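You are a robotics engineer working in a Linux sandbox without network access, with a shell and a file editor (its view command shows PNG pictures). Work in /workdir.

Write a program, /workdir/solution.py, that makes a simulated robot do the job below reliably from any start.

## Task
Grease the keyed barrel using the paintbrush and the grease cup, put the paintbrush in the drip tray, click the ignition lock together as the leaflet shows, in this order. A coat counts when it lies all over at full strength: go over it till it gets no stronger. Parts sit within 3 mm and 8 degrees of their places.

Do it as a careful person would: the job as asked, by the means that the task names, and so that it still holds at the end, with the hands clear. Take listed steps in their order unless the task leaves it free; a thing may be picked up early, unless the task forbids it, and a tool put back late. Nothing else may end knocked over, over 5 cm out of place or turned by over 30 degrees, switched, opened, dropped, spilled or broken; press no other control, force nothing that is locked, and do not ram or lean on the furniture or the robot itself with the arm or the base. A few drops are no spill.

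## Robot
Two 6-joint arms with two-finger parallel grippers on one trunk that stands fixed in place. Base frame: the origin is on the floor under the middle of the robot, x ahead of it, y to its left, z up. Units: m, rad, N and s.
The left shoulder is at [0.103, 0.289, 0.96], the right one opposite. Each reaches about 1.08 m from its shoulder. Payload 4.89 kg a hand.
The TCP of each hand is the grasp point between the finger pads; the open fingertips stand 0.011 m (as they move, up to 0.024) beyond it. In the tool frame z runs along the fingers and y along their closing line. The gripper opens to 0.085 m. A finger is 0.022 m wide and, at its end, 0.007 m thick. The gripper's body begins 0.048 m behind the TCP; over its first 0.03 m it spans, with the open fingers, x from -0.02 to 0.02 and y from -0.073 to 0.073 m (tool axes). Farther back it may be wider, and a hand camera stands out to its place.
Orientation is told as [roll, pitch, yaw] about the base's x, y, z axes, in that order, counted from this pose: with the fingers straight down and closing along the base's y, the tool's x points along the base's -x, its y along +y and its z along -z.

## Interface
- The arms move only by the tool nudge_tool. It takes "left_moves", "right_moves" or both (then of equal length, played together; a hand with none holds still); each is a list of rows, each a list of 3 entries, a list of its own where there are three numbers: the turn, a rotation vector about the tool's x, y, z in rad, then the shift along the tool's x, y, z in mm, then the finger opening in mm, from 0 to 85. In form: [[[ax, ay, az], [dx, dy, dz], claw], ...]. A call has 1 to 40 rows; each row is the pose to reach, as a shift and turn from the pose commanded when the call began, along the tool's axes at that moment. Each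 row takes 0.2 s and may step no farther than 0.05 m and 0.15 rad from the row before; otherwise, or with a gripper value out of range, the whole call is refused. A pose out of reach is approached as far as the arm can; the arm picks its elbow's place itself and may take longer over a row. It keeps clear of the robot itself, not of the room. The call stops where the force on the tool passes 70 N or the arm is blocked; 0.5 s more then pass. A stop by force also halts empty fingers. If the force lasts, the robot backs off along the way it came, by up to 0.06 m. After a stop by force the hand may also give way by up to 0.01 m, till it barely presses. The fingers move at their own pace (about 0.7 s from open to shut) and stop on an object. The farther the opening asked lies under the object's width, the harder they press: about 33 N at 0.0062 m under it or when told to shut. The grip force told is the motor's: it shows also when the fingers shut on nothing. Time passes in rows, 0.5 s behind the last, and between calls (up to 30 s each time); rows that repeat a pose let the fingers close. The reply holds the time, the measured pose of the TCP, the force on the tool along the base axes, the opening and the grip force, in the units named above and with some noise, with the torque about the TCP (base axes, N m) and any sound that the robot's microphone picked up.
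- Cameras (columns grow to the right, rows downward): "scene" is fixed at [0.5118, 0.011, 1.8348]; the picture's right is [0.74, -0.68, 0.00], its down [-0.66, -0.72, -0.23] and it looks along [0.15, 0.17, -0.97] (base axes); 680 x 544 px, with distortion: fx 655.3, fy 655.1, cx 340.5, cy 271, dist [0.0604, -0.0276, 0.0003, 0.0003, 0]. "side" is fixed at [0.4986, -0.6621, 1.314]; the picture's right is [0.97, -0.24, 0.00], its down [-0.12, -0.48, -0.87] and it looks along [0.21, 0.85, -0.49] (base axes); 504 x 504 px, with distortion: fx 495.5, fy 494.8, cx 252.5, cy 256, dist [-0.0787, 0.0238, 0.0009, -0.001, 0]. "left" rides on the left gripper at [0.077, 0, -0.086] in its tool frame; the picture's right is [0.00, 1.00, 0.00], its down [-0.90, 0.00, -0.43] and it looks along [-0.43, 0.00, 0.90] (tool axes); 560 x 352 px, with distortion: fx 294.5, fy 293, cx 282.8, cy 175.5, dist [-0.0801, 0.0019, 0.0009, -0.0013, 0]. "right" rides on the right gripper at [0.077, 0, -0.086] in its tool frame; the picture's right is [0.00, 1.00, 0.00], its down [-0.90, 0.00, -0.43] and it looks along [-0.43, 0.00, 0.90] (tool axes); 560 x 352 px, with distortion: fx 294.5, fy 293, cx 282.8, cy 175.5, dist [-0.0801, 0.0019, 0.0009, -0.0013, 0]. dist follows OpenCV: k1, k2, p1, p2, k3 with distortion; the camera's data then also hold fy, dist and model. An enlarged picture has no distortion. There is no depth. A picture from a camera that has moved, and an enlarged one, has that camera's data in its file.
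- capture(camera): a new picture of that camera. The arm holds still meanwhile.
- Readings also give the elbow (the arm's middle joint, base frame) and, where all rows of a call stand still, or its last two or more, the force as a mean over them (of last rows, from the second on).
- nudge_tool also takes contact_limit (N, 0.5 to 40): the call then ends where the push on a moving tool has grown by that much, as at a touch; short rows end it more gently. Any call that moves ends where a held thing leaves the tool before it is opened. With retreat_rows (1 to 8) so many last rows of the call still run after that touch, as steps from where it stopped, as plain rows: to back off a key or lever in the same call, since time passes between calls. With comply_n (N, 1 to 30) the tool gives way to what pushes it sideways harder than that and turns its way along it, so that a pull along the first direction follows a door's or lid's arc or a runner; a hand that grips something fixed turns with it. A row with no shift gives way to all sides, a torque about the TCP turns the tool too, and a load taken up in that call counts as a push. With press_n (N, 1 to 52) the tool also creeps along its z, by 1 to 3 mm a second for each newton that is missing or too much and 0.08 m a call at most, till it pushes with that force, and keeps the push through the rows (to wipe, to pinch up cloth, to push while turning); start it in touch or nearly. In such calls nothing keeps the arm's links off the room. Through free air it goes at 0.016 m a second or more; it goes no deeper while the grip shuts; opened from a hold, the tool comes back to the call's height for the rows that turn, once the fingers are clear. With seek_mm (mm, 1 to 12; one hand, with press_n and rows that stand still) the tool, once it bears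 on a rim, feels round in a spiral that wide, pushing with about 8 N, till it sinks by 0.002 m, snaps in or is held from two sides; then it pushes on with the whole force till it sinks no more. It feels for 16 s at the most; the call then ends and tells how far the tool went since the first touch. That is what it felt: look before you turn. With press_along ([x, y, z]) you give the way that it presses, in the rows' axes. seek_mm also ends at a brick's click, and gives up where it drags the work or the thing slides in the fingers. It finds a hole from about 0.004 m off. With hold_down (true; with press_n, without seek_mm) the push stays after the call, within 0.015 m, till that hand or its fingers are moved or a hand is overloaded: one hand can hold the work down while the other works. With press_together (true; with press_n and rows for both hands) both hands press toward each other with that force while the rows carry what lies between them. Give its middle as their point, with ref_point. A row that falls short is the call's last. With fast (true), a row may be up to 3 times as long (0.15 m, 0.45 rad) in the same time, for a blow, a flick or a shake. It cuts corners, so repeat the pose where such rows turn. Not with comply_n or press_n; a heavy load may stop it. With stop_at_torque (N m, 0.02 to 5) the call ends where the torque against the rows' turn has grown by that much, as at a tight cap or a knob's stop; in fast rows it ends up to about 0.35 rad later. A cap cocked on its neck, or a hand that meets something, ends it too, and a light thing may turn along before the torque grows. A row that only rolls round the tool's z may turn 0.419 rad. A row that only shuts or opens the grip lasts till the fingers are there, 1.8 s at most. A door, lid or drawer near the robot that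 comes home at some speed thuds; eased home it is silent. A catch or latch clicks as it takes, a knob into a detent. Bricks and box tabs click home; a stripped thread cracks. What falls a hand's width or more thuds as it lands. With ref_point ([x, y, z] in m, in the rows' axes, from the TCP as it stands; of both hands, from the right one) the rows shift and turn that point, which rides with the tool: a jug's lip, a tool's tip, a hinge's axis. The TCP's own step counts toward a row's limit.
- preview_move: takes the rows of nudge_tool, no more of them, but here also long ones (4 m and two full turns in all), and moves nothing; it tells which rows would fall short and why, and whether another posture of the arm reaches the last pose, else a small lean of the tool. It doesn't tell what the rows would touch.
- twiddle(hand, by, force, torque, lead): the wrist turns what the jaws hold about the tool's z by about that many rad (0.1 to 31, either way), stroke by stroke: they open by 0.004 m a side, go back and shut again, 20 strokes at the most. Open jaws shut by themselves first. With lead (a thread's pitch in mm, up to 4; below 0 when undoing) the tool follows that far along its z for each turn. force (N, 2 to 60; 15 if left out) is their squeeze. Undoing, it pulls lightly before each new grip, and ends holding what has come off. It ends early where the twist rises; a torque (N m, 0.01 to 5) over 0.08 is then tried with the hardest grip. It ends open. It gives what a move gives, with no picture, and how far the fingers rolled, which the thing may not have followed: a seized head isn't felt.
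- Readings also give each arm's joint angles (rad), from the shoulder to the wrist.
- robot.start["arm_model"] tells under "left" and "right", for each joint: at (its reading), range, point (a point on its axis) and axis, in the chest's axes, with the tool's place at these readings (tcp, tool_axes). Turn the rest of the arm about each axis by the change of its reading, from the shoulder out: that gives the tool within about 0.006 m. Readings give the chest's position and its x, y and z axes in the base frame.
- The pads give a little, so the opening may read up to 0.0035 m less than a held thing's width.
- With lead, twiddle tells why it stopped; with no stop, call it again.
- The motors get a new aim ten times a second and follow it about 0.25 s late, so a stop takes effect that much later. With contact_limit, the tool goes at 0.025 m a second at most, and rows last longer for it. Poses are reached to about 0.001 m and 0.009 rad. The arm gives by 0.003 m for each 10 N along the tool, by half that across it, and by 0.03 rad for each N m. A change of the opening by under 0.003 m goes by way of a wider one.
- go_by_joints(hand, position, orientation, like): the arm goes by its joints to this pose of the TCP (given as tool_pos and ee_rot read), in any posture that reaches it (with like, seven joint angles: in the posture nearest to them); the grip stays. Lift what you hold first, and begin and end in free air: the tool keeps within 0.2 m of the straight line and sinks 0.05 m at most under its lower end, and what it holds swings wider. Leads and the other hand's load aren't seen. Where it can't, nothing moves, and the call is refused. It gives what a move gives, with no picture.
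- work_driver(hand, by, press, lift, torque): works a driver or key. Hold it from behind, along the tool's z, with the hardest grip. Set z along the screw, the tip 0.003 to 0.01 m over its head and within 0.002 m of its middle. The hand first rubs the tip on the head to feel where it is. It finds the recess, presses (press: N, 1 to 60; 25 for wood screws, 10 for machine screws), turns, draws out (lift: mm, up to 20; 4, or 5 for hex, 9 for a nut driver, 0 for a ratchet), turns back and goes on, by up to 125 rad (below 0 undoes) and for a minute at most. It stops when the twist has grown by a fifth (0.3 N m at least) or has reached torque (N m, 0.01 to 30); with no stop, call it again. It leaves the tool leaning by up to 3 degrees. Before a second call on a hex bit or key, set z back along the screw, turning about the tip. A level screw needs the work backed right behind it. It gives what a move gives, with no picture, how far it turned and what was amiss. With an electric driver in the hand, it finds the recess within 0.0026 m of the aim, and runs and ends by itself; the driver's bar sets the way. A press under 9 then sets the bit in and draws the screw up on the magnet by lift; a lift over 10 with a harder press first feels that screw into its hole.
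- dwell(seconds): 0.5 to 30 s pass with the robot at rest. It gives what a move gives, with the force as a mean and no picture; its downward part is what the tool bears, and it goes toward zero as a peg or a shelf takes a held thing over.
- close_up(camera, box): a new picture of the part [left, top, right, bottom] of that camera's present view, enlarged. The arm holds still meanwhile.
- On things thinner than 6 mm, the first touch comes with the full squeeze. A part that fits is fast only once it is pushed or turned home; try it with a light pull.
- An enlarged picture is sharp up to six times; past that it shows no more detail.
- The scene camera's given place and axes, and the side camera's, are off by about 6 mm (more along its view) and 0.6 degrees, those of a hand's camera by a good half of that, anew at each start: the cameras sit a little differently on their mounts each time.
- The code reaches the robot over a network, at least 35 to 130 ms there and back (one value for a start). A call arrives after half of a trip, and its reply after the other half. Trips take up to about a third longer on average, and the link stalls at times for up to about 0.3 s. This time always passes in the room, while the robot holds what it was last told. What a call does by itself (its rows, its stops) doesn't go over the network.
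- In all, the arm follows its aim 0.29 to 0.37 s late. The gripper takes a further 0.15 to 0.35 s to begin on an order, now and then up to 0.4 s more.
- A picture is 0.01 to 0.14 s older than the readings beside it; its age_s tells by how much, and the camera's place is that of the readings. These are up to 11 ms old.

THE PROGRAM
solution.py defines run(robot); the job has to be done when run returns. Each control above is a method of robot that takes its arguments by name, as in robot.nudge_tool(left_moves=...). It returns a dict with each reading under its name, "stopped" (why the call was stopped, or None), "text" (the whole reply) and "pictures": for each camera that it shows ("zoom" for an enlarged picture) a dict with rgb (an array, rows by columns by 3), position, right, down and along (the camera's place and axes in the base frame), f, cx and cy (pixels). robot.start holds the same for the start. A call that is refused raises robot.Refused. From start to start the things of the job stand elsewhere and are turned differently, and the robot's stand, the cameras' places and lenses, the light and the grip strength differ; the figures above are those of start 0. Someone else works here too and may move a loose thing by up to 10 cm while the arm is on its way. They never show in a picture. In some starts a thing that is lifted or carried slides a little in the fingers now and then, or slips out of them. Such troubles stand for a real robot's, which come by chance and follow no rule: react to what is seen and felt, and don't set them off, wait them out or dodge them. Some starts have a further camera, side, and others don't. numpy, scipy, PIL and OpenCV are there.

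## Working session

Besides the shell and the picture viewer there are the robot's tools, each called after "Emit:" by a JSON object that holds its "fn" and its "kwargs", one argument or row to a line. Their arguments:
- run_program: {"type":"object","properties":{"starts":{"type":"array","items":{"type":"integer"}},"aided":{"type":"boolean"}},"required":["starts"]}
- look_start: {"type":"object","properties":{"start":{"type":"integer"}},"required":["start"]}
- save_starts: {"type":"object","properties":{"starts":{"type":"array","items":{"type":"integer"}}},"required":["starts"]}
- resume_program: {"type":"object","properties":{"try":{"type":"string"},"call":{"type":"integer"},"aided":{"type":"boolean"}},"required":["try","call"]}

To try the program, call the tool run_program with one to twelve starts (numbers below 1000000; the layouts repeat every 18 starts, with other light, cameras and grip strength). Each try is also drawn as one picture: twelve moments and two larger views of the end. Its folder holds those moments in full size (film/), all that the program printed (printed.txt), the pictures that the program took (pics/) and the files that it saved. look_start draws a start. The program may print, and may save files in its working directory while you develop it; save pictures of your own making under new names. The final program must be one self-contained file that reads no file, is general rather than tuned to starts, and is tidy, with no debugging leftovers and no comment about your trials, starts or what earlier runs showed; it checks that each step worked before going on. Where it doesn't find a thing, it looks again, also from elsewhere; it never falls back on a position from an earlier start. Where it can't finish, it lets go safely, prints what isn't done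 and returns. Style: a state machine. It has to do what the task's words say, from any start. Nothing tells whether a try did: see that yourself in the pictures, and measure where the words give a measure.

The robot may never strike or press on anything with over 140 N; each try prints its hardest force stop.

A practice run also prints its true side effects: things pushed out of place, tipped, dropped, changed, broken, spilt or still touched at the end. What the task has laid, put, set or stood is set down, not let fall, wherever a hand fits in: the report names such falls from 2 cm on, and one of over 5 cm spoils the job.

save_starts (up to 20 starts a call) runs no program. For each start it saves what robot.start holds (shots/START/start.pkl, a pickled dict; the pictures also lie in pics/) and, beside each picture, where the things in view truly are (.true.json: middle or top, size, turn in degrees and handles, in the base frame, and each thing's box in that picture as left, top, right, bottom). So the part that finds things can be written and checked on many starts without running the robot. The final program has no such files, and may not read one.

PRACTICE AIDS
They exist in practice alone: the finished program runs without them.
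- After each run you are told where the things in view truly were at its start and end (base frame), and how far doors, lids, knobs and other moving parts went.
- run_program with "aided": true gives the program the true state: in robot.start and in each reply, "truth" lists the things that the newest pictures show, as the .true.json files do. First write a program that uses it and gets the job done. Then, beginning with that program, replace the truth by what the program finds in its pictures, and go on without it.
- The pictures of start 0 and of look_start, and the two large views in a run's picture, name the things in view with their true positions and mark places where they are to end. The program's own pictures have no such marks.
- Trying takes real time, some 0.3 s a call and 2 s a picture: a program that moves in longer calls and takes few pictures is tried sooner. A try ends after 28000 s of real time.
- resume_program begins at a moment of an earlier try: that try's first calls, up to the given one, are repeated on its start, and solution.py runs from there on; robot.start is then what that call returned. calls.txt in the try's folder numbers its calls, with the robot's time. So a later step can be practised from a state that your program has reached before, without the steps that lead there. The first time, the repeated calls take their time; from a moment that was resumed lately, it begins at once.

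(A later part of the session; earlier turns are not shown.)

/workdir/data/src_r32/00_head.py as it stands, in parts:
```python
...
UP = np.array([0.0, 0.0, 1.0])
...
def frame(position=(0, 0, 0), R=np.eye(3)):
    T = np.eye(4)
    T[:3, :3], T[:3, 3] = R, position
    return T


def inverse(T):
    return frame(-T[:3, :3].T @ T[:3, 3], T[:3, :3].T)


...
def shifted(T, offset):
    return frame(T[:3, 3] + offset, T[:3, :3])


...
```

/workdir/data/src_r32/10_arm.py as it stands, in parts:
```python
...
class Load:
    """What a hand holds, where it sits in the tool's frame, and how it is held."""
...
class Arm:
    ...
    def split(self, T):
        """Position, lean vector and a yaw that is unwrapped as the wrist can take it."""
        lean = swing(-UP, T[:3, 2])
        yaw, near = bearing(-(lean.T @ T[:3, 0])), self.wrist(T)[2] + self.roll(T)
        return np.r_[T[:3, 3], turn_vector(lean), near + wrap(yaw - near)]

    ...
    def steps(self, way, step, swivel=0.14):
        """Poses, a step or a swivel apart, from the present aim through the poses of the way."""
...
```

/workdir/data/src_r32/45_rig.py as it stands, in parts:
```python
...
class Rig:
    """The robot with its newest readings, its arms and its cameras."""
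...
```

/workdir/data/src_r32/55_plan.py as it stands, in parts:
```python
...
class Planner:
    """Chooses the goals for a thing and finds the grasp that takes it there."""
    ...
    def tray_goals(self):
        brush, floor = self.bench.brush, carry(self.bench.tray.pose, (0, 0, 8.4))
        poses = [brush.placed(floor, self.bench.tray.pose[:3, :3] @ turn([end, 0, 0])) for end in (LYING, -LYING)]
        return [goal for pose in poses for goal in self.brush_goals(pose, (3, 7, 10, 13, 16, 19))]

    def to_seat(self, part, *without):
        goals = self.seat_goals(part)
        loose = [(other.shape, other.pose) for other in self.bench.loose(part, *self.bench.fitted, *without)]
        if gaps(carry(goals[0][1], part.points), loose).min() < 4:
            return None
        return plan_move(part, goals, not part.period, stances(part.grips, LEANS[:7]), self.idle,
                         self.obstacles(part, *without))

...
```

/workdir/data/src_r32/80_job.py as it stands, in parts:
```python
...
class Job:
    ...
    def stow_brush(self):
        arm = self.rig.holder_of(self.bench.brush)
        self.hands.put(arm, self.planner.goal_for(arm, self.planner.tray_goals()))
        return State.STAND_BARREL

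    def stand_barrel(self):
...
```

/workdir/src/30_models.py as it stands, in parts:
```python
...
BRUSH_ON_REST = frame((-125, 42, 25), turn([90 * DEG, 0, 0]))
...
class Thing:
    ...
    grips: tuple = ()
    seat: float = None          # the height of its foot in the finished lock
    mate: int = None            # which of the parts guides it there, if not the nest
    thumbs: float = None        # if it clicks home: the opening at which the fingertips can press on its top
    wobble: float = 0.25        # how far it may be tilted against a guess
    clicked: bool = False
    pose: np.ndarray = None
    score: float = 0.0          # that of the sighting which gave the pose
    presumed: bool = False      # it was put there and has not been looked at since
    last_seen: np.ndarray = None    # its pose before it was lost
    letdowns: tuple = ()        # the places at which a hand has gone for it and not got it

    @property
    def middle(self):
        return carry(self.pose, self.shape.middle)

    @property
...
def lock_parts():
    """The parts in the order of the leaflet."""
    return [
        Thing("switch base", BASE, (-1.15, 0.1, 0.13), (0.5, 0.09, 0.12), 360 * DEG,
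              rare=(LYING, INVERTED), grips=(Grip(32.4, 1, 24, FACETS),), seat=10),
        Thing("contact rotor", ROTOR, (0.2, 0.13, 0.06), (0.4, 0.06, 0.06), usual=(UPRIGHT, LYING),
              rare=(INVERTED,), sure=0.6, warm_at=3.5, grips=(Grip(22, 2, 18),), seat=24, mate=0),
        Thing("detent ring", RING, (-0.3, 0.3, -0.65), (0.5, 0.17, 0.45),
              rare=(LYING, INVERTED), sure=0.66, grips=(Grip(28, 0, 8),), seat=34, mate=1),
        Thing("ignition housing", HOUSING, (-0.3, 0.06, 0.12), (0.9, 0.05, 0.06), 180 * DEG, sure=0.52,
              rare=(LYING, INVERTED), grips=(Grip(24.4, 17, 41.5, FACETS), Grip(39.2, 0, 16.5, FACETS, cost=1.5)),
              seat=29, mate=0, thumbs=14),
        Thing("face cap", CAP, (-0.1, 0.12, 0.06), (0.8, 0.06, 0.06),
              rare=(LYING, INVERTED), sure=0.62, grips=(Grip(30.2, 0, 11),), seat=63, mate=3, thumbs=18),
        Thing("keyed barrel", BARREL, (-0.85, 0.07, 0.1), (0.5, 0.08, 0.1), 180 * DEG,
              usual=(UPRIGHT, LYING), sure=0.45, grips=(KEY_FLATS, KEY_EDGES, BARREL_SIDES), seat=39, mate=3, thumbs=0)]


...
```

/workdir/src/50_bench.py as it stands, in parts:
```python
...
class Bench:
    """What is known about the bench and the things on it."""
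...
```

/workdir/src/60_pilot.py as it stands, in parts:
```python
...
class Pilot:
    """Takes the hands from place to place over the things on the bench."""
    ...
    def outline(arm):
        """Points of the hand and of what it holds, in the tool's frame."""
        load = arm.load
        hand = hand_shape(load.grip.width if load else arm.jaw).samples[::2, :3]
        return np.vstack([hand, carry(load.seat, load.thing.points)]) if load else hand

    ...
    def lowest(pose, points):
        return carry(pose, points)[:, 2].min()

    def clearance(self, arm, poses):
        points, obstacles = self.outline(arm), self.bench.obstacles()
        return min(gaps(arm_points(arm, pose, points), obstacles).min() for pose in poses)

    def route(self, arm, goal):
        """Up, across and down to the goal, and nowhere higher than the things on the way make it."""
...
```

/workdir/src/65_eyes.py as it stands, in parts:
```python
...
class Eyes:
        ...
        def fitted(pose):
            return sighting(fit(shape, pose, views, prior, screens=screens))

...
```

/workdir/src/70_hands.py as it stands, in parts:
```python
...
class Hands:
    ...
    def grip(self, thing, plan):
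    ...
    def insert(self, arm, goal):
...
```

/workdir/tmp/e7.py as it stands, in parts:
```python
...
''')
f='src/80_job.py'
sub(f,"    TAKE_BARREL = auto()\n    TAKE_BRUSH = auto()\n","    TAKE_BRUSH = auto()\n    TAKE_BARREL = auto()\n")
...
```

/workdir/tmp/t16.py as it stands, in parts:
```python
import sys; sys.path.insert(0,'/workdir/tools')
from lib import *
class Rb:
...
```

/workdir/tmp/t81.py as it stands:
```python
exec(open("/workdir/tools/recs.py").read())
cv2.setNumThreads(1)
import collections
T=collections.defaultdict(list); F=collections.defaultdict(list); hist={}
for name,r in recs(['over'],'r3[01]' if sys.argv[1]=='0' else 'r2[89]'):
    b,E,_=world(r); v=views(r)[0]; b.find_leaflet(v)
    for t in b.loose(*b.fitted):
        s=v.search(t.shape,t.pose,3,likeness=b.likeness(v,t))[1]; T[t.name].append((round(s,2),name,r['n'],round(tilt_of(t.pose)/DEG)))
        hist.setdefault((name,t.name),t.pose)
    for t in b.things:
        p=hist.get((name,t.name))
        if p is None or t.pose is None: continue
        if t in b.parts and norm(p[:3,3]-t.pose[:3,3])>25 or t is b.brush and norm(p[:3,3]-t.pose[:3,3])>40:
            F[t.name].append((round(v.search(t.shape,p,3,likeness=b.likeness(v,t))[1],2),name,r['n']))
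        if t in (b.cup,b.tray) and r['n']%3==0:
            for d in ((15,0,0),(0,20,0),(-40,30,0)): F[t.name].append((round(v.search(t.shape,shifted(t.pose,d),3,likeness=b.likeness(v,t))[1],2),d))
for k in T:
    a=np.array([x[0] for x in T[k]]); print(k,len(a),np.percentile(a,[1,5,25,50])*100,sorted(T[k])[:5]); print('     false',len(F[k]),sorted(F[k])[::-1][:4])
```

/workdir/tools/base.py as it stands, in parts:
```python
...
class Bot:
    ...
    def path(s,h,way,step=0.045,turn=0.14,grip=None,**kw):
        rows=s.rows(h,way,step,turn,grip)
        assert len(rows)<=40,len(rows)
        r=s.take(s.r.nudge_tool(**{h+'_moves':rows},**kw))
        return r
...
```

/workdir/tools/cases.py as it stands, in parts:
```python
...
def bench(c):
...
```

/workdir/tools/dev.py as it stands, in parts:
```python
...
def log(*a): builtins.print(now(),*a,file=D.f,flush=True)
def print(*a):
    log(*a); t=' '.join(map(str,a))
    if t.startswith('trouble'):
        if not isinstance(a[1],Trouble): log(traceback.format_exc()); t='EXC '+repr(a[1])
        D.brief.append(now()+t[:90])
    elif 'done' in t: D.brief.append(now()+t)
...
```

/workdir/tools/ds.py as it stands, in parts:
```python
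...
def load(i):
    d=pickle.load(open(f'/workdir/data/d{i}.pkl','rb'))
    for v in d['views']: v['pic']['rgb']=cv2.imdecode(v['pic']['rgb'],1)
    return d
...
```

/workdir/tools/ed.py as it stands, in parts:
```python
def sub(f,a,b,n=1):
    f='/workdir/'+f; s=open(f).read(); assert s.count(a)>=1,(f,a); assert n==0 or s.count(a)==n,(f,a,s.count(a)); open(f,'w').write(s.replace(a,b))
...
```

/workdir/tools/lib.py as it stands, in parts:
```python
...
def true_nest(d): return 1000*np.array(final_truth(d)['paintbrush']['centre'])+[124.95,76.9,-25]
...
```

```bash
cd /workdir; export OMP_NUM_THREADS=1; cat tmp/t81.out; pkill -f t81.py; pkill -f t78.py; sed -i 's/180 \* DEG, sure=0.52,/180 * DEG, sure=0.48,/' src/30_models.py; sed -i "s/^for name,r in recs(\['over'\].*/for name,r in list(recs(['over'],'r32' if sys.argv[1]=='0' else 'r31'))[::4]:/" tmp/t81.py; time (python3 tmp/t81.py 0 > tmp/t81.out & python3 tmp/t81.py 1; wait); cat tmp/t81.out
```

```text
grease cup 303 [62. 64. 68. 70.] [(-0.05, 'r30/9', 106, 0), (-0.04, 'r30/7', 89, 0), (0.61, 'r30/13', 99, 0), (0.62, 'r30/13', 84, 0), (0.63, 'r30/13', 128, 0)]
     false 372 [(0.55, (15, 0, 0)), (0.54, (15, 0, 0)), (0.54, (15, 0, 0)), (0.54, (15, 0, 0))]
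drip tray 303 [53. 56. 63. 65.] [(0.52, 'r30/17', 123, 0), (0.52, 'r30/17', 153, 0), (0.52, 'r30/17', 182, 0), (0.53, 'r30/17', 85, 0), (0.55, 'r30/13', 147, 0)]
     false 372 [(0.63, (0, 20, 0)), (0.63, (0, 20, 0)), (0.62, (0, 20, 0)), (0.61, (0, 20, 0))]
paintbrush 279 [40.3 47.5 59.  62. ] [(0.12, 'r31/64', 369, 90), (0.26, 'r30/4', 192, 90), (0.38, 'r30/13', 99, 89), (0.41, 'r30/1', 85, 90), (0.41, 'r30/1', 115, 90)]
     false 84 [(0.03, 'r30/13', 750), (0.03, 'r30/13', 694), (0.03, 'r30/13', 667), (0.03, 'r30/13', 633)]
switch base 77 [35.  38.8 44.  46. ] [(0.35, 'r30/4', 86, 0), (0.35, 'r30/51', 87, 0), (0.36, 'r30/51', 114, 0), (0.38, 'r30/2', 104, 0), (0.39, 'r30/1', 85, 0)]
     false 218 [(0.02, 'r30/7', 640), (0.02, 'r30/7', 606), (0.02, 'r30/7', 572), (0.02, 'r30/7', 542)]
contact rotor 108 [37. 37. 55. 70.] [(0.01, 'r30/9', 209, 25), (0.37, 'r31/57', 122, 90), (0.37, 'r31/57', 280, 90), (0.37, 'r31/57', 346, 90), (0.37, 'r31/57', 380, 90)]
     false 189 [(0.03, 'r30/3', 390), (0.03, 'r30/3', 364), (0.03, 'r30/3', 344), (0.03, 'r30/3', 271)]
detent ring 137 [56. 57. 68. 73.] [(0.56, 'r30/13', 84, 0), (0.56, 'r30/13', 99, 0), (0.56, 'r30/13', 147, 0), (0.56, 'r30/13', 232, 0), (0.56, 'r31/62', 279, 30)]
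     false 133 [(0.03, 'r31/68', 955), (0.03, 'r31/68', 917), (0.03, 'r31/68', 876), (0.03, 'r31/68', 841)]
ignition housing 190 [36. 41. 44. 49.] [(0.36, 'r30/1', 85, 0), (0.36, 'r30/1', 115, 0), (0.36, 'r30/1', 144, 0), (0.36, 'r30/1', 165, 0), (0.36, 'r30/1', 222, 0)]
     false 93 [(0.07, 'r30/13', 326), (0.01, 'r31/65', 459), (0.01, 'r31/65', 426), (0.01, 'r31/65', 393)]
face cap 230 [20.  25.  47.  56.5] [(0.08, 'r30/6', 486, 162), (0.2, 'r30/4', 192, 1), (0.2, 'r30/4', 236, 1), (0.2, 'r30/4', 274, 1), (0.2, 'r30/4', 314, 1)]
     false 35 [(0.33, 'r31/63', 611), (0.32, 'r31/63', 624), (0.02, 'r31/65', 459), (0.02, 'r31/65', 426)]
keyed barrel 258 [28.1 29.8 32.  34. ] [(0.01, 'r30/7', 152, 0), (0.26, 'r30/4', 86, 0), (0.27, 'r30/4', 143, 0), (0.29, 'r30/10', 160, 0), (0.29, 'r30/7', 186, 90)]
     false 15 [(0.03, 'r30/51', 357), (0.01, 'r31/70', 461), (0.01, 'r30/9', 464), (0.01, 'r30/9', 429)]
grease cup 30 [65. 65. 68. 71.] [(0.65, 'r31/68', 157, 0), (0.65, 'r31/68', 426, 0), (0.65, 'r31/68', 717, 0), (0.65, 'r31/68', 917, 0), (0.67, 'r31/54', 297, 0)]
     false 42 [(0.48, (15, 0, 0)), (0.48, (15, 0, 0)), (0.48, (15, 0, 0)), (0.48, (15, 0, 0))]
drip tray 30 [58.9 61.  64.  66.5] [(0.58, 'r31/63', 837, 0), (0.61, 'r31/69', 283, 0), (0.61, 'r31/69', 427, 0), (0.62, 'r31/59', 524, 0), (0.63, 'r31/68', 917, 0)]
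     false 42 [(0.61, (0, 20, 0)), (0.59, (0, 20, 0)), (0.55, (0, 20, 0)), (0.54, (0, 20, 0))]
paintbrush 30 [52.3 53.  62.  64. ] [(0.52, 'r31/68', 717, 90), (0.53, 'r31/63', 837, 90), (0.53, 'r31/68', 917, 90), (0.59, 'r31/64', 466, 91), (0.61, 'r31/62', 204, 90)]
     false 9 [(0.01, 'r31/66', 611), (0.01, 'r31/66', 468), (-0.01, 'r31/68', 917), (-0.01, 'r31/64', 466)]
detent ring 16 [57.5 59.2 64.8 71.5] [(0.57, 'r31/62', 204, 30), (0.6, 'r31/68', 717, 18), (0.61, 'r31/68', 157, 18), (0.61, 'r31/68', 426, 18), (0.66, 'r31/69', 283, 1)]
     false 14 [(0.03, 'r31/68', 917), (0.03, 'r31/63', 837), (0.03, 'r31/63', 645), (0.03, 'r31/63', 504)]
ignition housing 18 [42.2 42.9 45.2 53. ] [(0.42, 'r31/59', 375, 0), (0.43, 'r31/57', 280, 0), (0.43, 'r31/57', 594, 0), (0.43, 'r31/64', 253, 0), (0.45, 'r31/64', 466, 0)]
     false 12 [(0.01, 'r31/65', 459), (0.0, 'r31/69', 427), (0.0, 'r31/68', 917), (0.0, 'r31/66', 611)]
face cap 20 [25.  25.  47.5 60. ] [(0.25, 'r31/57', 280, 25), (0.25, 'r31/57', 594, 25), (0.28, 'r31/63', 193, 108), (0.33, 'r31/63', 375, 108), (0.4, 'r31/56', 251, 28)]
     false 7 [(0.02, 'r31/65', 459), (0.01, 'r31/54', 422), (-0.0, 'r31/70', 417), (0.0, 'r31/69', 427)]
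keyed barrel 21 [32.2 33.  35.  42. ] [(0.32, 'r31/66', 292, 0), (0.33, 'r31/59', 524, 0), (0.33, 'r31/68', 717, 0), (0.33, 'r31/68', 917, 0), (0.35, 'r31/64', 466, 0)]
     false 3 [(-0.0, 'r31/65', 459), (0.0, 'r31/56', 379), (0.0, 'r31/54', 422)]
switch base 8 [44.1 44.4 47.2 48. ] [(0.44, 'r31/63', 193, 0), (0.45, 'r31/62', 204, 1), (0.48, 'r31/66', 292, 0), (0.48, 'r31/68', 157, 0), (0.48, 'r31/68', 426, 0)]
     false 10 [(-0.0, 'r31/68', 917), (0.0, 'r31/68', 717), (0.0, 'r31/66', 611), (0.0, 'r31/66', 468)]
contact rotor 13 [37. 37. 55. 73.] [(0.37, 'r31/57', 280, 90), (0.37, 'r31/57', 594, 90), (0.51, 'r31/59', 375, 91), (0.55, 'r31/63', 193, 90), (0.67, 'r31/64', 253, 0)]
     false 11 [(0.0, 'r31/70', 417), (0.0, 'r31/69', 427), (0.0, 'r31/68', 917), (0.0, 'r31/66', 611)]
grease cup 31 [69.  69.5 71.  72. ] [(0.69, 'r32/85', 310, 0), (0.69, 'r32/85', 435, 0), (0.7, 'r32/73', 292, 0), (0.7, 'r32/73', 434, 0), (0.7, 'r32/77', 254, 0)]
     false 27 [(0.52, (15, 0, 0)), (0.51, (15, 0, 0)), (0.51, (15, 0, 0)), (0.5, (15, 0, 0))]
drip tray 31 [56.  56.  63.5 67. ] [(0.56, 'r32/77', 411, 0), (0.56, 'r32/85', 310, 0), (0.56, 'r32/85', 435, 0), (0.57, 'r32/77', 254, 0), (0.61, 'r32/82', 379, 0)]
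     false 27 [(0.51, (0, 20, 0)), (0.5, (0, 20, 0)), (0.5, (0, 20, 0)), (0.49, (0, 20, 0))]
paintbrush 31 [21.3 34.5 48.  60. ] [(0.21, 'r32/82', 252, 90), (0.22, 'r32/82', 379, 91), (0.47, 'r32/78', 359, 90), (0.47, 'r32/84', 336, 90), (0.47, 'r32/89', 424, 90)]
     false 0 []
detent ring 21 [67.4 69.  70.  72. ] [(0.67, 'r32/76', 365, 1), (0.69, 'r32/73', 292, 0), (0.69, 'r32/89', 424, 1), (0.7, 'r32/85', 310, 1), (0.7, 'r32/89', 140, 1)]
     false 8 [(0.01, 'r32/79', 549), (-0.0, 'r32/85', 435), (0.0, 'r32/82', 595), (0.0, 'r32/82', 379)]
ignition housing 23 [35.8 42.4 47.5 55. ] [(0.34, 'r32/73', 292, 0), (0.42, 'r32/75', 327, 0), (0.46, 'r32/82', 252, 0), (0.47, 'r32/79', 419, 0), (0.47, 'r32/81', 231, 0)]
     false 6 [(0.01, 'r32/85', 435), (0.0, 'r32/79', 549), (0.0, 'r32/77', 411), (0.0, 'r32/76', 494)]
face cap 27 [43.3 47.  53.5 61. ] [(0.42, 'r32/75', 327, 25), (0.47, 'r32/81', 481, 16), (0.47, 'r32/84', 336, 0), (0.48, 'r32/81', 231, 16), (0.48, 'r32/81', 757, 16)]
     false 4 [(0.02, 'r32/75', 459), (0.0, 'r32/85', 435), (0.0, 'r32/79', 549), (0.0, 'r32/73', 434)]
keyed barrel 26 [32.  32.  37.  38.5] [(0.32, 'r32/73', 292, 0), (0.32, 'r32/78', 359, 0), (0.32, 'r32/78', 592, 0), (0.33, 'r32/78', 1063, 0), (0.34, 'r32/78', 826, 0)]
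     false 6 [(0.01, 'r32/75', 459), (0.0, 'r32/78', 1063), (0.0, 'r32/78', 826), (0.0, 'r32/78', 592)]
contact rotor 15 [41. 41. 42. 70.] [(0.41, 'r32/78', 359, 90), (0.41, 'r32/78', 592, 90), (0.41, 'r32/78', 1063, 90), (0.42, 'r32/78', 116, 90), (0.42, 'r32/78', 826, 90)]
     false 5 [(0.01, 'r32/77', 411), (0.0, 'r32/85', 435), (0.0, 'r32/82', 595), (0.0, 'r32/82', 379)]
switch base 12 [40.1 40.5 41.  46.5] [(0.4, 'r32/89', 946, 1), (0.41, 'r32/89', 140, 1), (0.41, 'r32/89', 424, 1), (0.41, 'r32/89', 671, 1), (0.41, 'r32/89', 1168, 1)]
     false 3 [(0.01, 'r32/82', 379), (0.0, 'r32/82', 595), (0.0, 'r32/77', 411)]
real	1m13.230s
user	2m16.035s
sys	0m5.416s
```

```bash
cd /workdir; cat > tmp/e43.py <<'E'
import sys; sys.path.insert(0,'/workdir/tools')
from ed import *
sub('src/30_models.py',"presumed: bool = False      # it was put there and has not been looked at since","presumed: bool = False      # its pose is to be checked by a close look at the next survey")
sub('src/80_job.py','''self.planner.tray_goals()))
''','''self.planner.tray_goals()))
        self.bench.tray.presumed = True
''')
E
python3 tmp/e43.py; tools/build.sh tools/dev.py; cat tmp/t16.py | head -40
```

```text
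import sys; sys.path.insert(0,'/workdir/tools')
from lib import *
class Rb:
    def __init__(s,st): s.start=st
def desc(p,th):
    if p is None: return 'NONE'
    h=inverse(th.pose)@p.grasp; tips=carry(h,[0,0,tip_length(p.grip.width)]); H=p.goal@h
    return f"{p.arm.side[0]} c{p.cost:.1f} w{p.grip.width:.0f} a{angle_between(h[:3,2],-UP)/DEG:.0f} z{tips[2]:.0f} s{angle_between(p.grasp[:3,2],-UP)/DEG:.0f} g{tilt_of(p.goal)/DEG:.0f}"
def solve_(th,planner):
    global line
    line+=f' | {th.name[-4:]} '
    for k in range(4):
        p=planner(th); line+=desc(p,th) if p else ''
        if p: return p
        o=P.in_the_way(th,planner) or th
        p=P.to_spot(o); line+=f'[stage {o.name[-4:]} '+desc(p,o)+'] '
        if p is None: return
        o.pose=p.goal
        if tilt_of(p.goal)<.6: o.pose=b.rested(o,frame(p.goal[:3,3],swing(p.goal[:3,2],UP)@p.goal[:3,:3]),UP)
for i in map(int,sys.argv[1:]):
    d=pickle.load(open(f'data/d{i}.pkl','rb')); rig=Rig(Rb(d['start'])); b=Bench(); b.nest=frame(true_nest(d)); P=Planner(rig,b)
    for th,p in zip(b.things,pickle.load(open(f'data/scan{i}.pkl','rb'))): th.pose=p
    for th,p in zip(b.parts,pickle.load(open(f'data/close{i}.pkl','rb'))): th.pose=shifted(p,UP*.4)
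    b.brush.pose=b.nest@BRUSH_ON_REST; t0=time.time(); line=f'{i:2d} '
    p=solve_(b.barrel,P.to_hold); b.barrel.pose=None
    q=solve_(b.brush,P.to_paint)
    if q: line+=f' lift{q.goal[2,3]-b.tray.pose[2,3]-8.4:.0f} tip{-q.goal[1,2]:.0f}'; b.brush.pose=b.rested(b.brush,q.goal,UP)
    b.barrel.pose=p.goal; line+=f' spot{(p.goal[:3,3]-b.nest[:3,3]).round()}'
    for th in b.parts:
        p=solve_(th,P.to_seat)
        if p is None: break
        th.pose=p.goal; b.fitted.append(th)
    print(line,f'{time.time()-t0:.0f}s',flush=True)
```

```bash
cd /workdir; cat > tmp/t97.py <<'E'
exec(open('tmp/t16.py').read().split('for i in map')[0])
for i in (6,9,17):
    d=pickle.load(open(f'data/d{i}.pkl','rb')); rig=Rig(Rb(d['start'])); b=Bench(); b.nest=frame(true_nest(d)); P=Planner(rig,b); Pi=Pilot(rig,b)
    for th,p in zip(b.things,pickle.load(open(f'data/scan{i}.pkl','rb'))): th.pose=p
    for th,p in zip(b.parts,pickle.load(open(f'data/close{i}.pkl','rb'))): th.pose=shifted(p,UP*.4)
    b.brush.pose=b.nest@BRUSH_ON_REST
    for th in b.parts[:5]:
        p=P.to_seat(th)
        if not p: continue
        a=p.arm; a.aim=a.rest; a.jaw=p.grip.span; t0=time.time(); w0=Pi.route(a,shifted(p.grasp,42*UP))
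        seat=inverse(p.grasp)@th.pose; a.load=Load(th,seat,p.grip); th.pose=None; a.aim=shifted(p.grasp,42*UP)
        w=Pi.route(a,shifted(p.goal@inverse(seat),30*UP)); t=time.time()-t0
        print(i,th.name[-4:],len(w0),len(a.steps(w,49)),[round(Pi.lowest(x,Pi.outline(a))-b.nest[2,3]) for x in w],f'{t:.1f}s',round(Pi.clearance(a,w[:-2])))
        th.pose=p.goal; b.fitted.append(th); a.load=None
E
OMP_NUM_THREADS=1 python3 tmp/t97.py
```

```text
6 base 19 10 [43, 43, 42, 42, 41, 41, 40, 40, 40, 40] 0.1s 12
6 ring 21 8 [43, 43, 51, 60, 64, 64, 64, 64] 0.1s 12
6 sing 20 14 [51, 51, 52, 53, 54, 55, 56, 57, 58, 59, 59, 59, 59, 59] 0.1s 12
6  cap 18 12 [42, 42, 49, 56, 64, 71, 78, 86, 93, 93, 93, 93] 0.0s 12
9 base 25 17 [42, 42, 42, 42, 42, 42, 42, 41, 41, 41, 41, 41, 41, 40, 40, 40, 40] 0.1s 12
9 ring 21 8 [42, 42, 51, 60, 64, 64, 64, 64] 0.0s 12
9 sing 22 14 [41, 41, 43, 45, 47, 50, 52, 54, 56, 58, 59, 59, 59, 59] 0.1s 12
9  cap 18 21 [42, 42, 45, 48, 50, 54, 57, 60, 63, 66, 69, 72, 76, 79, 83, 86, 89, 93, 93, 93, 93] 0.1s 12
17 base 22 21 [43, 43, 43, 43, 43, 42, 42, 42, 42, 42, 42, 41, 41, 41, 41, 41, 41, 40, 40, 40, 40] 0.1s 12
17 otor 15 11 [43, 43, 44, 46, 48, 50, 52, 54, 54, 54, 54] 0.1s 12
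17 ring 19 11 [42, 42, 46, 50, 54, 58, 62, 64, 64, 64, 64] 0.1s 12
17 sing 20 11 [42, 42, 45, 48, 51, 54, 57, 59, 59, 59, 59] 0.1s 12
17  cap 17 13 [42, 42, 49, 56, 62, 69, 76, 83, 90, 93, 93, 93, 93] 0.1s 12
```

```bash
cd /workdir; cp -r src data/src_r33; tail -3 solution.py | cut -c1-80
```

```text
    except Exception: log(traceback.format_exc()); D.brief.append('CRASH')
    pickle.dump(D.rec,open('rec.pkl','wb'))
    builtins.print('\n'.join(D.brief),f'cpu {_t.process_time()-D.t0:.0f}s calls 
```

Emit:
{"fn": "run_program", "kwargs": {
  "starts": [90,91,92,93,96,98,99,100,104,105,106,107]
}}

```text
start 90: the program ran to its end; ended at 946 s after 484 calls; force stops 0; side effects: none; picture: runs/033_start90/film.png
truly, at the start (base frame, m): paintbrush middle [0.641, 0.006, 0.765], turned 90.0 degrees; keyed barrel middle [0.819, 0.29, 0.778], turned 135.0 degrees; grease cup middle [0.761, -0.115, 0.766], turned 47.0 degrees; drip tray top [0.868, -0.007, 0.744], turned -90.0 degrees; switch base middle [0.582, -0.072, 0.752], turned -4.0 degrees; contact rotor middle [0.643, 0.351, 0.749], turned -116.0 degrees; detent ring middle [0.758, 0.38, 0.744], turned 26.0 degrees; ignition housing middle [0.762, 0.227, 0.769], turned 152.0 degrees; face cap middle [0.685, 0.088, 0.745], turned 173.0 degrees
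truly, at the end (base frame, m): paintbrush middle [0.869, -0.001, 0.748], turned 90.0 degrees; keyed barrel middle [0.766, 0.084, 0.808], turned -88.0 degrees; grease cup middle [0.761, -0.115, 0.766], turned 47.0 degrees; drip tray top [0.867, -0.007, 0.744], turned -90.0 degrees; switch base middle [0.758, 0.084, 0.762], turned -88.0 degrees; contact rotor middle [0.765, 0.084, 0.773], turned -132.0 degrees; detent ring middle [0.766, 0.084, 0.778], turned -27.0 degrees; ignition housing middle [0.766, 0.084, 0.79], turned 92.0 degrees; face cap middle [0.766, 0.084, 0.808], turned -142.0 degrees
 619.0 #273 trouble: the contact rotor is no longer where it was
 710.3 #332 trouble: the left hand did not get hold of the detent ring
 945.2 #484 the job is done cpu 170s calls 484

start 91: the program ran to its end; ended at 1142 s after 515 calls; force stops 0; side effects: none; picture: runs/033_start91/film.png
truly, at the start (base frame, m): paintbrush middle [0.741, -0.044, 0.765], turned 90.0 degrees; keyed barrel middle [0.722, 0.118, 0.77], turned -64.0 degrees; grease cup middle [0.834, -0.182, 0.766], turned 36.0 degrees; drip tray top [0.964, -0.054, 0.744], turned -94.0 degrees; switch base middle [0.858, 0.197, 0.76], turned 22.0 degrees; contact rotor middle [0.8, -0.03, 0.749], turned 121.0 degrees; detent ring middle [0.847, 0.081, 0.754], turned -160.0 degrees; ignition housing middle [0.731, 0.273, 0.761], turned 21.0 degrees; face cap middle [0.827, 0.317, 0.745], turned 93.0 degrees
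truly, at the end (base frame, m): paintbrush middle [0.965, -0.053, 0.747], turned 88.0 degrees; keyed barrel middle [0.866, 0.034, 0.808], turned -89.0 degrees; grease cup middle [0.834, -0.182, 0.766], turned 36.0 degrees; drip tray top [0.959, -0.053, 0.744], turned -92.0 degrees; switch base middle [0.858, 0.034, 0.762], turned -89.0 degrees; contact rotor middle [0.866, 0.033, 0.773], turned 118.0 degrees; detent ring middle [0.866, 0.033, 0.778], turned -28.0 degrees; ignition housing middle [0.866, 0.034, 0.79], turned 91.0 degrees; face cap middle [0.866, 0.034, 0.808], turned 1.0 degrees
 295.4 #105 trouble: the keyed barrel slipped out of the left hand
 381.1 #140 trouble: the keyed barrel slipped out of the left hand
1141.9 #515 the job is done cpu 195s calls 515

start 92: the program ran to its end; ended at 893 s after 415 calls; force stops 0; side effects: none; picture: runs/033_start92/film.png
truly, at the start (base frame, m): paintbrush middle [0.691, -0.144, 0.765], turned 90.0 degrees; keyed barrel middle [0.647, 0.075, 0.77], turned -141.0 degrees; grease cup middle [0.808, -0.236, 0.766], turned -142.0 degrees; drip tray top [0.931, -0.12, 0.744], turned 93.0 degrees; switch base middle [0.655, 0.233, 0.752], turned 49.0 degrees; contact rotor middle [0.924, 0.086, 0.749], turned 7.0 degrees; detent ring middle [0.863, 0.218, 0.75], turned -159.0 degrees; ignition housing middle [0.822, 0.125, 0.769], turned 179.0 degrees; face cap middle [0.666, -0.165, 0.752], turned 18.0 degrees
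truly, at the end (base frame, m): paintbrush middle [0.932, -0.12, 0.747], turned 93.0 degrees; keyed barrel middle [0.815, -0.067, 0.808], turned -88.0 degrees; grease cup middle [0.808, -0.236, 0.766], turned -142.0 degrees; drip tray top [0.93, -0.12, 0.744], turned 93.0 degrees; switch base middle [0.808, -0.067, 0.762], turned -88.0 degrees; contact rotor middle [0.815, -0.066, 0.773], turned 9.0 degrees; detent ring middle [0.816, -0.066, 0.778], turned 92.0 degrees; ignition housing middle [0.815, -0.067, 0.79], turned -88.0 degrees; face cap middle [0.815, -0.067, 0.808], turned 48.0 degrees
 891.9 #415 the job is done cpu 154s calls 415

start 93: the program ran to its end; ended at 1295 s after 597 calls; force stops 0; side effects: none; picture: runs/033_start93/film.png
truly, at the start (base frame, m): paintbrush middle [0.691, 0.006, 0.765], turned 90.0 degrees; keyed barrel middle [0.933, 0.249, 0.77], turned -116.0 degrees; grease cup middle [0.806, -0.107, 0.766], turned -90.0 degrees; drip tray top [0.918, -0.007, 0.744], turned -90.0 degrees; switch base middle [0.638, -0.019, 0.752], turned -167.0 degrees; contact rotor middle [0.832, -0.057, 0.751], turned -8.0 degrees; detent ring middle [0.639, 0.188, 0.744], turned 150.0 degrees; ignition housing middle [0.659, 0.306, 0.761], turned 52.0 degrees; face cap middle [0.76, 0.106, 0.751], turned -177.0 degrees
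truly, at the end (base frame, m): paintbrush middle [0.921, -0.007, 0.748], turned 91.0 degrees; keyed barrel middle [0.816, 0.082, 0.808], turned -89.0 degrees; grease cup middle [0.806, -0.107, 0.766], turned -90.0 degrees; drip tray top [0.915, -0.007, 0.744], turned -89.0 degrees; switch base middle [0.809, 0.082, 0.762], turned -89.0 degrees; contact rotor middle [0.816, 0.083, 0.773], turned -56.0 degrees; detent ring middle [0.817, 0.083, 0.778], turned 144.0 degrees; ignition housing middle [0.816, 0.082, 0.79], turned 90.0 degrees; face cap middle [0.816, 0.082, 0.808], turned -120.0 degrees
 747.0 #326 trouble: the contact rotor cannot be taken where it lies
1294.4 #597 the job is done cpu 274s calls 597

start 96: the program ran to its end; ended at 1049 s after 468 calls; force stops 0; side effects: none; picture: runs/033_start96/film.png
truly, at the start (base frame, m): paintbrush middle [0.741, -0.044, 0.765], turned 90.0 degrees; keyed barrel middle [0.67, -0.024, 0.77], turned -138.0 degrees; grease cup middle [0.833, -0.142, 0.766], turned -10.0 degrees; drip tray top [0.964, -0.054, 0.744], turned -98.0 degrees; switch base middle [0.688, 0.097, 0.752], turned -88.0 degrees; contact rotor middle [0.898, -0.047, 0.751], turned 87.0 degrees; detent ring middle [0.781, 0.052, 0.744], turned 177.0 degrees; ignition housing middle [0.881, 0.174, 0.769], turned 25.0 degrees; face cap middle [0.725, 0.185, 0.745], turned 25.0 degrees
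truly, at the end (base frame, m): paintbrush middle [0.966, -0.052, 0.747], turned 84.0 degrees; keyed barrel middle [0.865, 0.034, 0.808], turned 90.0 degrees; grease cup middle [0.833, -0.142, 0.766], turned -10.0 degrees; drip tray top [0.96, -0.053, 0.744], turned -97.0 degrees; switch base middle [0.858, 0.034, 0.762], turned -90.0 degrees; contact rotor middle [0.866, 0.034, 0.773], turned -56.0 degrees; detent ring middle [0.866, 0.033, 0.778], turned 108.0 degrees; ignition housing middle [0.865, 0.034, 0.79], turned 91.0 degrees; face cap middle [0.865, 0.034, 0.808], turned 44.0 degrees
1048.2 #468 the job is done cpu 173s calls 468

start 98: the program ran to its end; ended at 1058 s after 473 calls; force stops 0; side effects: none; picture: runs/033_start98/film.png
truly, at the start (base frame, m): paintbrush middle [0.491, -0.044, 0.765], turned 90.0 degrees; keyed barrel middle [0.722, 0.178, 0.77], turned -37.0 degrees; grease cup middle [0.586, -0.142, 0.766], turned -65.0 degrees; drip tray top [0.724, -0.045, 0.744], turned -89.0 degrees; switch base middle [0.563, 0.096, 0.761], turned 68.0 degrees; contact rotor middle [0.454, 0.209, 0.749], turned 153.0 degrees; detent ring middle [0.657, 0.086, 0.75], turned -118.0 degrees; ignition housing middle [0.471, 0.298, 0.761], turned 175.0 degrees; face cap middle [0.632, -0.026, 0.755], turned 134.0 degrees
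truly, at the end (base frame, m): paintbrush middle [0.726, -0.044, 0.747], turned 92.0 degrees; keyed barrel middle [0.616, 0.033, 0.808], turned -90.0 degrees; grease cup middle [0.586, -0.142, 0.766], turned -65.0 degrees; drip tray top [0.723, -0.045, 0.744], turned -88.0 degrees; switch base middle [0.608, 0.033, 0.762], turned -90.0 degrees; contact rotor middle [0.616, 0.034, 0.773], turned 140.0 degrees; detent ring middle [0.616, 0.034, 0.778], turned 163.0 degrees; ignition housing middle [0.616, 0.033, 0.79], turned 90.0 degrees; face cap middle [0.616, 0.033, 0.808], turned -150.0 degrees; white lever middle [0.716, 0.427, 0.759], turned -90.0 degrees
 620.3 #245 trouble: the right hand did not get hold of the contact rotor
 723.1 #300 trouble: the left hand did not get hold of the detent ring
1057.5 #473 the job is done cpu 222s calls 473

start 99: the program ran to its end; ended at 1032 s after 490 calls; force stops 0; side effects: none; picture: runs/033_start99/film.png
truly, at the start (base frame, m): paintbrush middle [0.691, -0.094, 0.765], turned 90.0 degrees; keyed barrel middle [0.883, 0.173, 0.778], turned -76.0 degrees; grease cup middle [0.773, -0.21, 0.766], turned -23.0 degrees; drip tray top [0.918, -0.107, 0.744], turned -90.0 degrees; switch base middle [0.681, 0.205, 0.752], turned 2.0 degrees; contact rotor middle [0.836, -0.096, 0.751], turned 7.0 degrees; detent ring middle [0.729, -0.028, 0.744], turned -132.0 degrees; ignition housing middle [0.634, 0.087, 0.761], turned 157.0 degrees; face cap middle [0.769, 0.237, 0.749], turned 29.0 degrees
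truly, at the end (base frame, m): paintbrush middle [0.921, -0.104, 0.748], turned 89.0 degrees; keyed barrel middle [0.816, -0.016, 0.808], turned -90.0 degrees; grease cup middle [0.773, -0.21, 0.766], turned -23.0 degrees; drip tray top [0.918, -0.107, 0.744], turned -90.0 degrees; switch base middle [0.808, -0.016, 0.762], turned -90.0 degrees; contact rotor middle [0.815, -0.017, 0.773], turned 179.0 degrees; detent ring middle [0.815, -0.017, 0.778], turned -111.0 degrees; ignition housing middle [0.816, -0.016, 0.79], turned 90.0 degrees; face cap middle [0.816, -0.016, 0.808], turned -105.0 degrees
 780.2 #343 trouble: the detent ring is no longer where it was
1031.6 #490 the job is done cpu 147s calls 490

start 100: the program ran to its end; ended at 889 s after 406 calls; force stops 0; side effects: none; picture: runs/033_start100/film.png
truly, at the start (base frame, m): paintbrush middle [0.741, -0.044, 0.765], turned 90.0 degrees; keyed barrel middle [0.753, 0.115, 0.77], turned 2.0 degrees; grease cup middle [0.838, -0.165, 0.766], turned -89.0 degrees; drip tray top [0.986, -0.068, 0.744], turned -82.0 degrees; switch base middle [0.673, 0.058, 0.752], turned 145.0 degrees; contact rotor middle [0.736, 0.236, 0.749], turned 7.0 degrees; detent ring middle [0.797, 0.073, 0.744], turned -126.0 degrees; ignition housing middle [1.004, 0.186, 0.761], turned 13.0 degrees; face cap middle [0.879, -0.046, 0.752], turned -144.0 degrees
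truly, at the end (base frame, m): paintbrush middle [0.993, -0.066, 0.748], turned 99.0 degrees; keyed barrel middle [0.866, 0.032, 0.808], turned 90.0 degrees; grease cup middle [0.838, -0.165, 0.766], turned -89.0 degrees; drip tray top [0.983, -0.069, 0.744], turned -81.0 degrees; switch base middle [0.858, 0.032, 0.762], turned -90.0 degrees; contact rotor middle [0.866, 0.033, 0.773], turned -8.0 degrees; detent ring middle [0.866, 0.033, 0.778], turned 152.0 degrees; ignition housing middle [0.866, 0.032, 0.79], turned 90.0 degrees; face cap middle [0.866, 0.032, 0.808], turned -132.0 degrees
 888.1 #406 the job is done cpu 120s calls 406

start 104: the program ran to its end; ended at 1018 s after 463 calls; force stops 0; side effects: none; picture: runs/033_start104/film.png
truly, at the start (base frame, m): paintbrush middle [0.741, -0.044, 0.765], turned 90.0 degrees; keyed barrel middle [0.679, 0.185, 0.77], turned 23.0 degrees; grease cup middle [0.841, -0.158, 0.766], turned 78.0 degrees; drip tray top [0.968, -0.057, 0.744], turned -90.0 degrees; switch base middle [0.734, 0.279, 0.752], turned 85.0 degrees; contact rotor middle [0.996, 0.164, 0.749], turned 130.0 degrees; detent ring middle [0.949, 0.257, 0.748], turned 0.0 degrees; ignition housing middle [0.874, 0.184, 0.769], turned -78.0 degrees; face cap middle [0.735, 0.167, 0.745], turned 0.0 degrees
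truly, at the end (base frame, m): paintbrush middle [0.971, -0.055, 0.747], turned 89.0 degrees; keyed barrel middle [0.867, 0.034, 0.808], turned 91.0 degrees; grease cup middle [0.841, -0.158, 0.766], turned 78.0 degrees; drip tray top [0.964, -0.057, 0.744], turned -89.0 degrees; switch base middle [0.859, 0.034, 0.762], turned -90.0 degrees; contact rotor middle [0.867, 0.034, 0.773], turned 129.0 degrees; detent ring middle [0.867, 0.034, 0.778], turned -100.0 degrees; ignition housing middle [0.867, 0.034, 0.79], turned -88.0 degrees; face cap middle [0.867, 0.034, 0.808], turned 38.0 degrees
1017.1 #463 the job is done cpu 160s calls 463

start 105: the program ran to its end; ended at 1091 s after 554 calls; force stops 0; side effects: none; picture: runs/033_start105/film.png
truly, at the start (base frame, m): paintbrush middle [0.591, 0.006, 0.765], turned 90.0 degrees; keyed barrel middle [0.674, 0.126, 0.78], turned 31.0 degrees; grease cup middle [0.706, -0.092, 0.766], turned 34.0 degrees; drip tray top [0.861, 0.029, 0.744], turned -87.0 degrees; switch base middle [0.692, 0.424, 0.752], turned -145.0 degrees; contact rotor middle [0.572, 0.235, 0.749], turned 48.0 degrees; detent ring middle [0.723, 0.352, 0.744], turned -30.0 degrees; ignition housing middle [0.845, 0.254, 0.761], turned -84.0 degrees; face cap middle [0.682, 0.261, 0.753], turned -135.0 degrees
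truly, at the end (base frame, m): paintbrush middle [0.861, 0.027, 0.747], turned 94.0 degrees; keyed barrel middle [0.715, 0.083, 0.808], turned -88.0 degrees; grease cup middle [0.706, -0.092, 0.766], turned 34.0 degrees; drip tray top [0.86, 0.029, 0.744], turned -86.0 degrees; switch base middle [0.708, 0.083, 0.762], turned -89.0 degrees; contact rotor middle [0.716, 0.083, 0.773], turned 41.0 degrees; detent ring middle [0.716, 0.083, 0.778], turned -116.0 degrees; ignition housing middle [0.715, 0.083, 0.79], turned -89.0 degrees; face cap middle [0.715, 0.083, 0.808], turned 148.0 degrees
 413.0 #172 trouble: the keyed barrel is not seen in the left hand
1090.7 #554 the job is done cpu 173s calls 554

start 106: the program ran to its end; ended at 1550 s after 700 calls; force stops 0; side effects: none; picture: runs/033_start106/film.png
truly, at the start (base frame, m): paintbrush middle [0.641, -0.094, 0.765], turned 90.0 degrees; keyed barrel middle [0.586, -0.191, 0.77], turned 143.0 degrees; grease cup middle [0.762, -0.186, 0.766], turned -69.0 degrees; drip tray top [0.882, -0.112, 0.744], turned -90.0 degrees; switch base middle [0.896, 0.167, 0.752], turned 8.0 degrees; contact rotor middle [0.637, 0.118, 0.749], turned -79.0 degrees; detent ring middle [0.581, 0.008, 0.744], turned -166.0 degrees; ignition housing middle [0.834, 0.09, 0.769], turned 37.0 degrees; face cap middle [0.587, 0.106, 0.745], turned 5.0 degrees
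truly, at the end (base frame, m): paintbrush middle [0.883, -0.109, 0.747], turned 89.0 degrees; keyed barrel middle [0.766, -0.017, 0.808], turned -91.0 degrees; grease cup middle [0.762, -0.186, 0.766], turned -69.0 degrees; drip tray top [0.882, -0.112, 0.744], turned -90.0 degrees; switch base middle [0.758, -0.017, 0.762], turned -91.0 degrees; contact rotor middle [0.766, -0.017, 0.773], turned -99.0 degrees; detent ring middle [0.766, -0.017, 0.778], turned -130.0 degrees; ignition housing middle [0.766, -0.017, 0.79], turned 89.0 degrees; face cap middle [0.766, -0.017, 0.808], turned -66.0 degrees
 251.9 #89  trouble: the left arm did not arrive: it fell short
 361.4 #140 trouble: the keyed barrel slipped out of the left hand
 432.1 #167 trouble: the keyed barrel is no longer where it was
 606.4 #244 trouble: the keyed barrel slipped out of the left hand
 824.4 #343 trouble: the keyed barrel slipped out of the left hand
1549.9 #700 the job is done cpu 261s calls 700

start 107: the program ran to its end; ended at 940 s after 468 calls; force stops 0; side effects: none; picture: runs/033_start107/film.png
truly, at the start (base frame, m): paintbrush middle [0.691, 0.006, 0.765], turned 90.0 degrees; keyed barrel middle [0.757, 0.026, 0.77], turned -133.0 degrees; grease cup middle [0.809, -0.111, 0.766], turned -108.0 degrees; drip tray top [0.918, -0.007, 0.744], turned -90.0 degrees; switch base middle [0.657, 0.187, 0.752], turned 139.0 degrees; contact rotor middle [0.684, 0.298, 0.749], turned -32.0 degrees; detent ring middle [0.722, 0.113, 0.744], turned 40.0 degrees; ignition housing middle [0.927, 0.276, 0.761], turned 80.0 degrees; face cap middle [0.808, 0.388, 0.745], turned -8.0 degrees
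truly, at the end (base frame, m): paintbrush middle [0.921, -0.008, 0.748], turned 92.0 degrees; keyed barrel middle [0.815, 0.083, 0.808], turned 92.0 degrees; grease cup middle [0.809, -0.111, 0.766], turned -108.0 degrees; drip tray top [0.914, -0.007, 0.744], turned -89.0 degrees; switch base middle [0.808, 0.082, 0.762], turned -90.0 degrees; contact rotor middle [0.815, 0.082, 0.773], turned -51.0 degrees; detent ring middle [0.815, 0.082, 0.778], turned -71.0 degrees; ignition housing middle [0.815, 0.083, 0.79], turned 93.0 degrees; face cap middle [0.815, 0.083, 0.808], turned 31.0 degrees
 939.0 #468 the job is done cpu 148s calls 468
```

```bash
cd /workdir; cat > tools/keep.sh <<'E'
#!/bin/bash
# keep.sh 033
mkdir -p data/r${1#0}; for d in runs/$1_start*; do s=${d##*start}; cp $d/log.txt data/r${1#0}/log$s.txt; cp $d/rec.pkl data/r${1#0}/rec$s.pkl; cp $d/calls.txt data/r${1#0}/calls$s.txt; done
E
chmod +x tools/keep.sh; tools/keep.sh 033; show(){ echo "=== $1"; grep -v -E "^.{12}\s+~ \['(stopped in row|heard)" data/r33/log$1.txt | grep -B$2 -A$3 "trouble" | cut -c1-170; }; show 90 7 9; show 98 6 8; show 99 5 6
```

```text
=== 90
 589.6 #256     let go right w=32.2
 593.2 #261    refine switch base [ 0.   0.6 10.1] t1 y1 s0.60 d[ 0.1  0.8 -0. ][ 0.3 -0.4  1.2] 
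 593.2 #261    593 s  SURVEY
 606.4 #271    scores [0.72, 0.67, 0.66, 0.73, 0.72, 0.64, 0.7, 0.44]
 606.4 #271    606 s  FIT_PART
 606.4 #271    grip contact rotor left c2.9 w22 a0 z13 lean0 goal [ 0.  0. 24.] t0 y-171
 619.0 #273    refine contact rotor [-124.7  264.9   -0.8] t0 y-144 s0.02 d[-2.4 -3.1 -0. ][-0. -0. -0.] 
 619.0 #273  trouble: the contact rotor is no longer where it was
 619.0 #273    619 s  RECOVER
 620.6 #274     eased [-124.5  267.5   77.6] F[-0.1  0.4  0.2]
 621.8 #275     eased [-365.8 -642.4  279.4] F[0.8 0.1 0.5]
 621.8 #275    622 s  SURVEY
 640.1 #288    inspect contact rotor [-44.  275.4  -0.7] t0 y-0 s0.87 raw0.87 guess[-44.9 271.8   8.9] 
 640.1 #288    scores [0.72, 0.67, 0.66, 0.72, 0.64, 0.7, 0.44]
 640.1 #288    640 s  FIT_PART
 640.1 #288    grip contact rotor left c2.9 w22 a0 z13 lean0 goal [ 0.  0. 24.] t0 y-18
 649.9 #292    refine contact rotor [-43.9 275.4  -0.7] t0 y-0 s0.87 d[ 0.1 -0.   0. ][-0. -0. -0.] 
--
 679.4 #315    679 s  SURVEY
 690.4 #323    scores [0.72, 0.66, 0.66, 0.72, 0.64, 0.7, 0.44]
 690.4 #323    690 s  FIT_PART
 690.4 #323    grip detent ring left c5.6 w28 a0 z2 lean1 goal [ 0.  0. 34.] t0 y-59
 703.0 #327    refine detent ring [ -7.2 297.2  -1. ] t1 y0 s0.93 d[0.5 0.2 0. ][ 0.1 -0.1 -0. ] 
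 707.2 #329     feel left touched [ -7.3 293.4  23. ] F[-0.2  0.5  1.8] left [0.5 4.1 2. ]
 707.2 #329     let go left w=36.1
 710.3 #332  trouble: the left hand did not get hold of the detent ring
 710.3 #332    710 s  RECOVER
 711.5 #333     eased [ -7.2 293.6  65.4] F[-0.9 -1.2 -0.6]
 712.8 #334     eased [-363.9 -644.9  278.8] F[-0.2 -0.6  0.4]
 712.8 #334    713 s  SURVEY
 730.0 #347    inspect detent ring [ -7.7 297.   -0.9] t1 y-0 s0.94 raw0.94 guess[ -9.2 294.1   3.8] 
 730.0 #347    scores [0.72, 0.66, 0.66, 0.64, 0.7, 0.44]
 730.0 #347    730 s  FIT_PART
 730.0 #347    grip detent ring left c5.6 w28 a0 z2 lean1 goal [ 0.  0. 34.] t0 y-51
 736.7 #349    refine detent ring [ -7.5 297.3  -0.8] t1 y-0 s0.93 d[0.3 0.3 0.1][ 0.1 -0.2  0. ] 
=== 98
 579.9 #225    580 s  SURVEY
 592.6 #235    scores [0.69, 0.66, 0.62, 0.76, 0.54, 0.5, 0.67, 0.44]
 592.6 #235    593 s  FIT_PART
 592.6 #235    grip contact rotor right c2.8 w22 a0 z13 lean0 goal [ 0.  0. 24.] t0 y-20
 609.0 #237    refine contact rotor [-161.4  176.6   -0.6] t0 y-0 s0.87 d[0.1 0.4 0. ][-0. -0.  0.] 
 616.5 #242     let go right w=0.0
 620.3 #245  trouble: the right hand did not get hold of the contact rotor
 620.3 #245    620 s  RECOVER
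 621.6 #246     eased [-217.2  526.1  278.5] F[-0.6 -0.2  1.2]
 623.0 #247     eased [-161.4  176.4   78.3] F[-0.5 -0.1 -0.6]
 623.0 #247    623 s  SURVEY
 646.2 #262    inspect contact rotor [-183.4  122.6   -0.5] t0 y-0 s0.87 raw0.87 guess[-182.7  120.5    8.9] 
 646.2 #262    scores [0.69, 0.66, 0.62, 0.55, 0.5, 0.67, 0.44]
 646.2 #262    646 s  FIT_PART
 646.2 #262    grip contact rotor right c2.8 w22 a0 z13 lean0 goal [ 0.  0. 24.] t0 y-12
--
 702.4 #293    scores [0.69, 0.66, 0.62, 0.55, 0.51, 0.67, 0.44]
 702.4 #293    702 s  FIT_PART
 702.4 #293    grip detent ring left c12.1 w28 a0 z2 lean30 goal [ 0.  0. 34.] t0 y-39
 715.8 #295    refine detent ring [40.2 52.4  6.4] t30 y127 s0.87 d[-0.4  0.8  0. ][ 0.  -0.1  0.7] 
 719.9 #297     feel left touched [49.5 62.7 35.3] F[0.1 1.3 0.9] left [-2.6  0.6 -6.7]
 719.9 #297     let go left w=36.1
 723.1 #300  trouble: the left hand did not get hold of the detent ring
 723.1 #300    723 s  RECOVER
 724.4 #301     eased [53.4 61.5 77.3] F[ 1.2 -0.1  0.2]
 725.8 #302     eased [-217.2 -592.1  281.4] F[-0.2  1.3 -0.3]
 725.8 #302    726 s  SURVEY
 742.8 #313    inspect detent ring [40.9 51.6  6.3] t30 y126 s0.89 raw0.89 guess[39.3 51.1 13.6] 
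 742.8 #313    scores [0.69, 0.66, 0.63, 0.5, 0.67, 0.44]
 742.8 #313    743 s  FIT_PART
 742.8 #313    grip detent ring right c8.6 w28 a55 z4 lean25 goal [-125.2  114.7    5.2] t22 y112
=== 99
 751.7 #331    752 s  SURVEY
 764.9 #341    scores [0.72, 0.65, 0.64, 0.81, 0.59, 0.54, 0.48]
 764.9 #341    765 s  FIT_PART
 764.9 #341    grip detent ring right c5.7 w28 a0 z2 lean0 goal [-0.  0. 34.] t0 y-5
 780.2 #343    refine detent ring [-90.9  -8.5  -0.9] t0 y0 s0.15 d[-4.2  2.2  0. ][-0. -0. -0.] 
 780.2 #343  trouble: the detent ring is no longer where it was
 780.2 #343    780 s  RECOVER
 781.9 #344     eased [-415.4  577.2  280.6] F[-0.9  0.7  0.8]
 783.2 #345     eased [-86.2 -12.4  66.1] F[0.3 0.9 0.6]
 783.2 #345    783 s  SURVEY
 804.9 #360    inspect detent ring [-73.8  16.8  -0.7] t0 y0 s0.94 raw0.94 guess[-74.   15.3   3.9] 
 804.9 #360    scores [0.72, 0.65, 0.64, 0.59, 0.55, 0.47]
```

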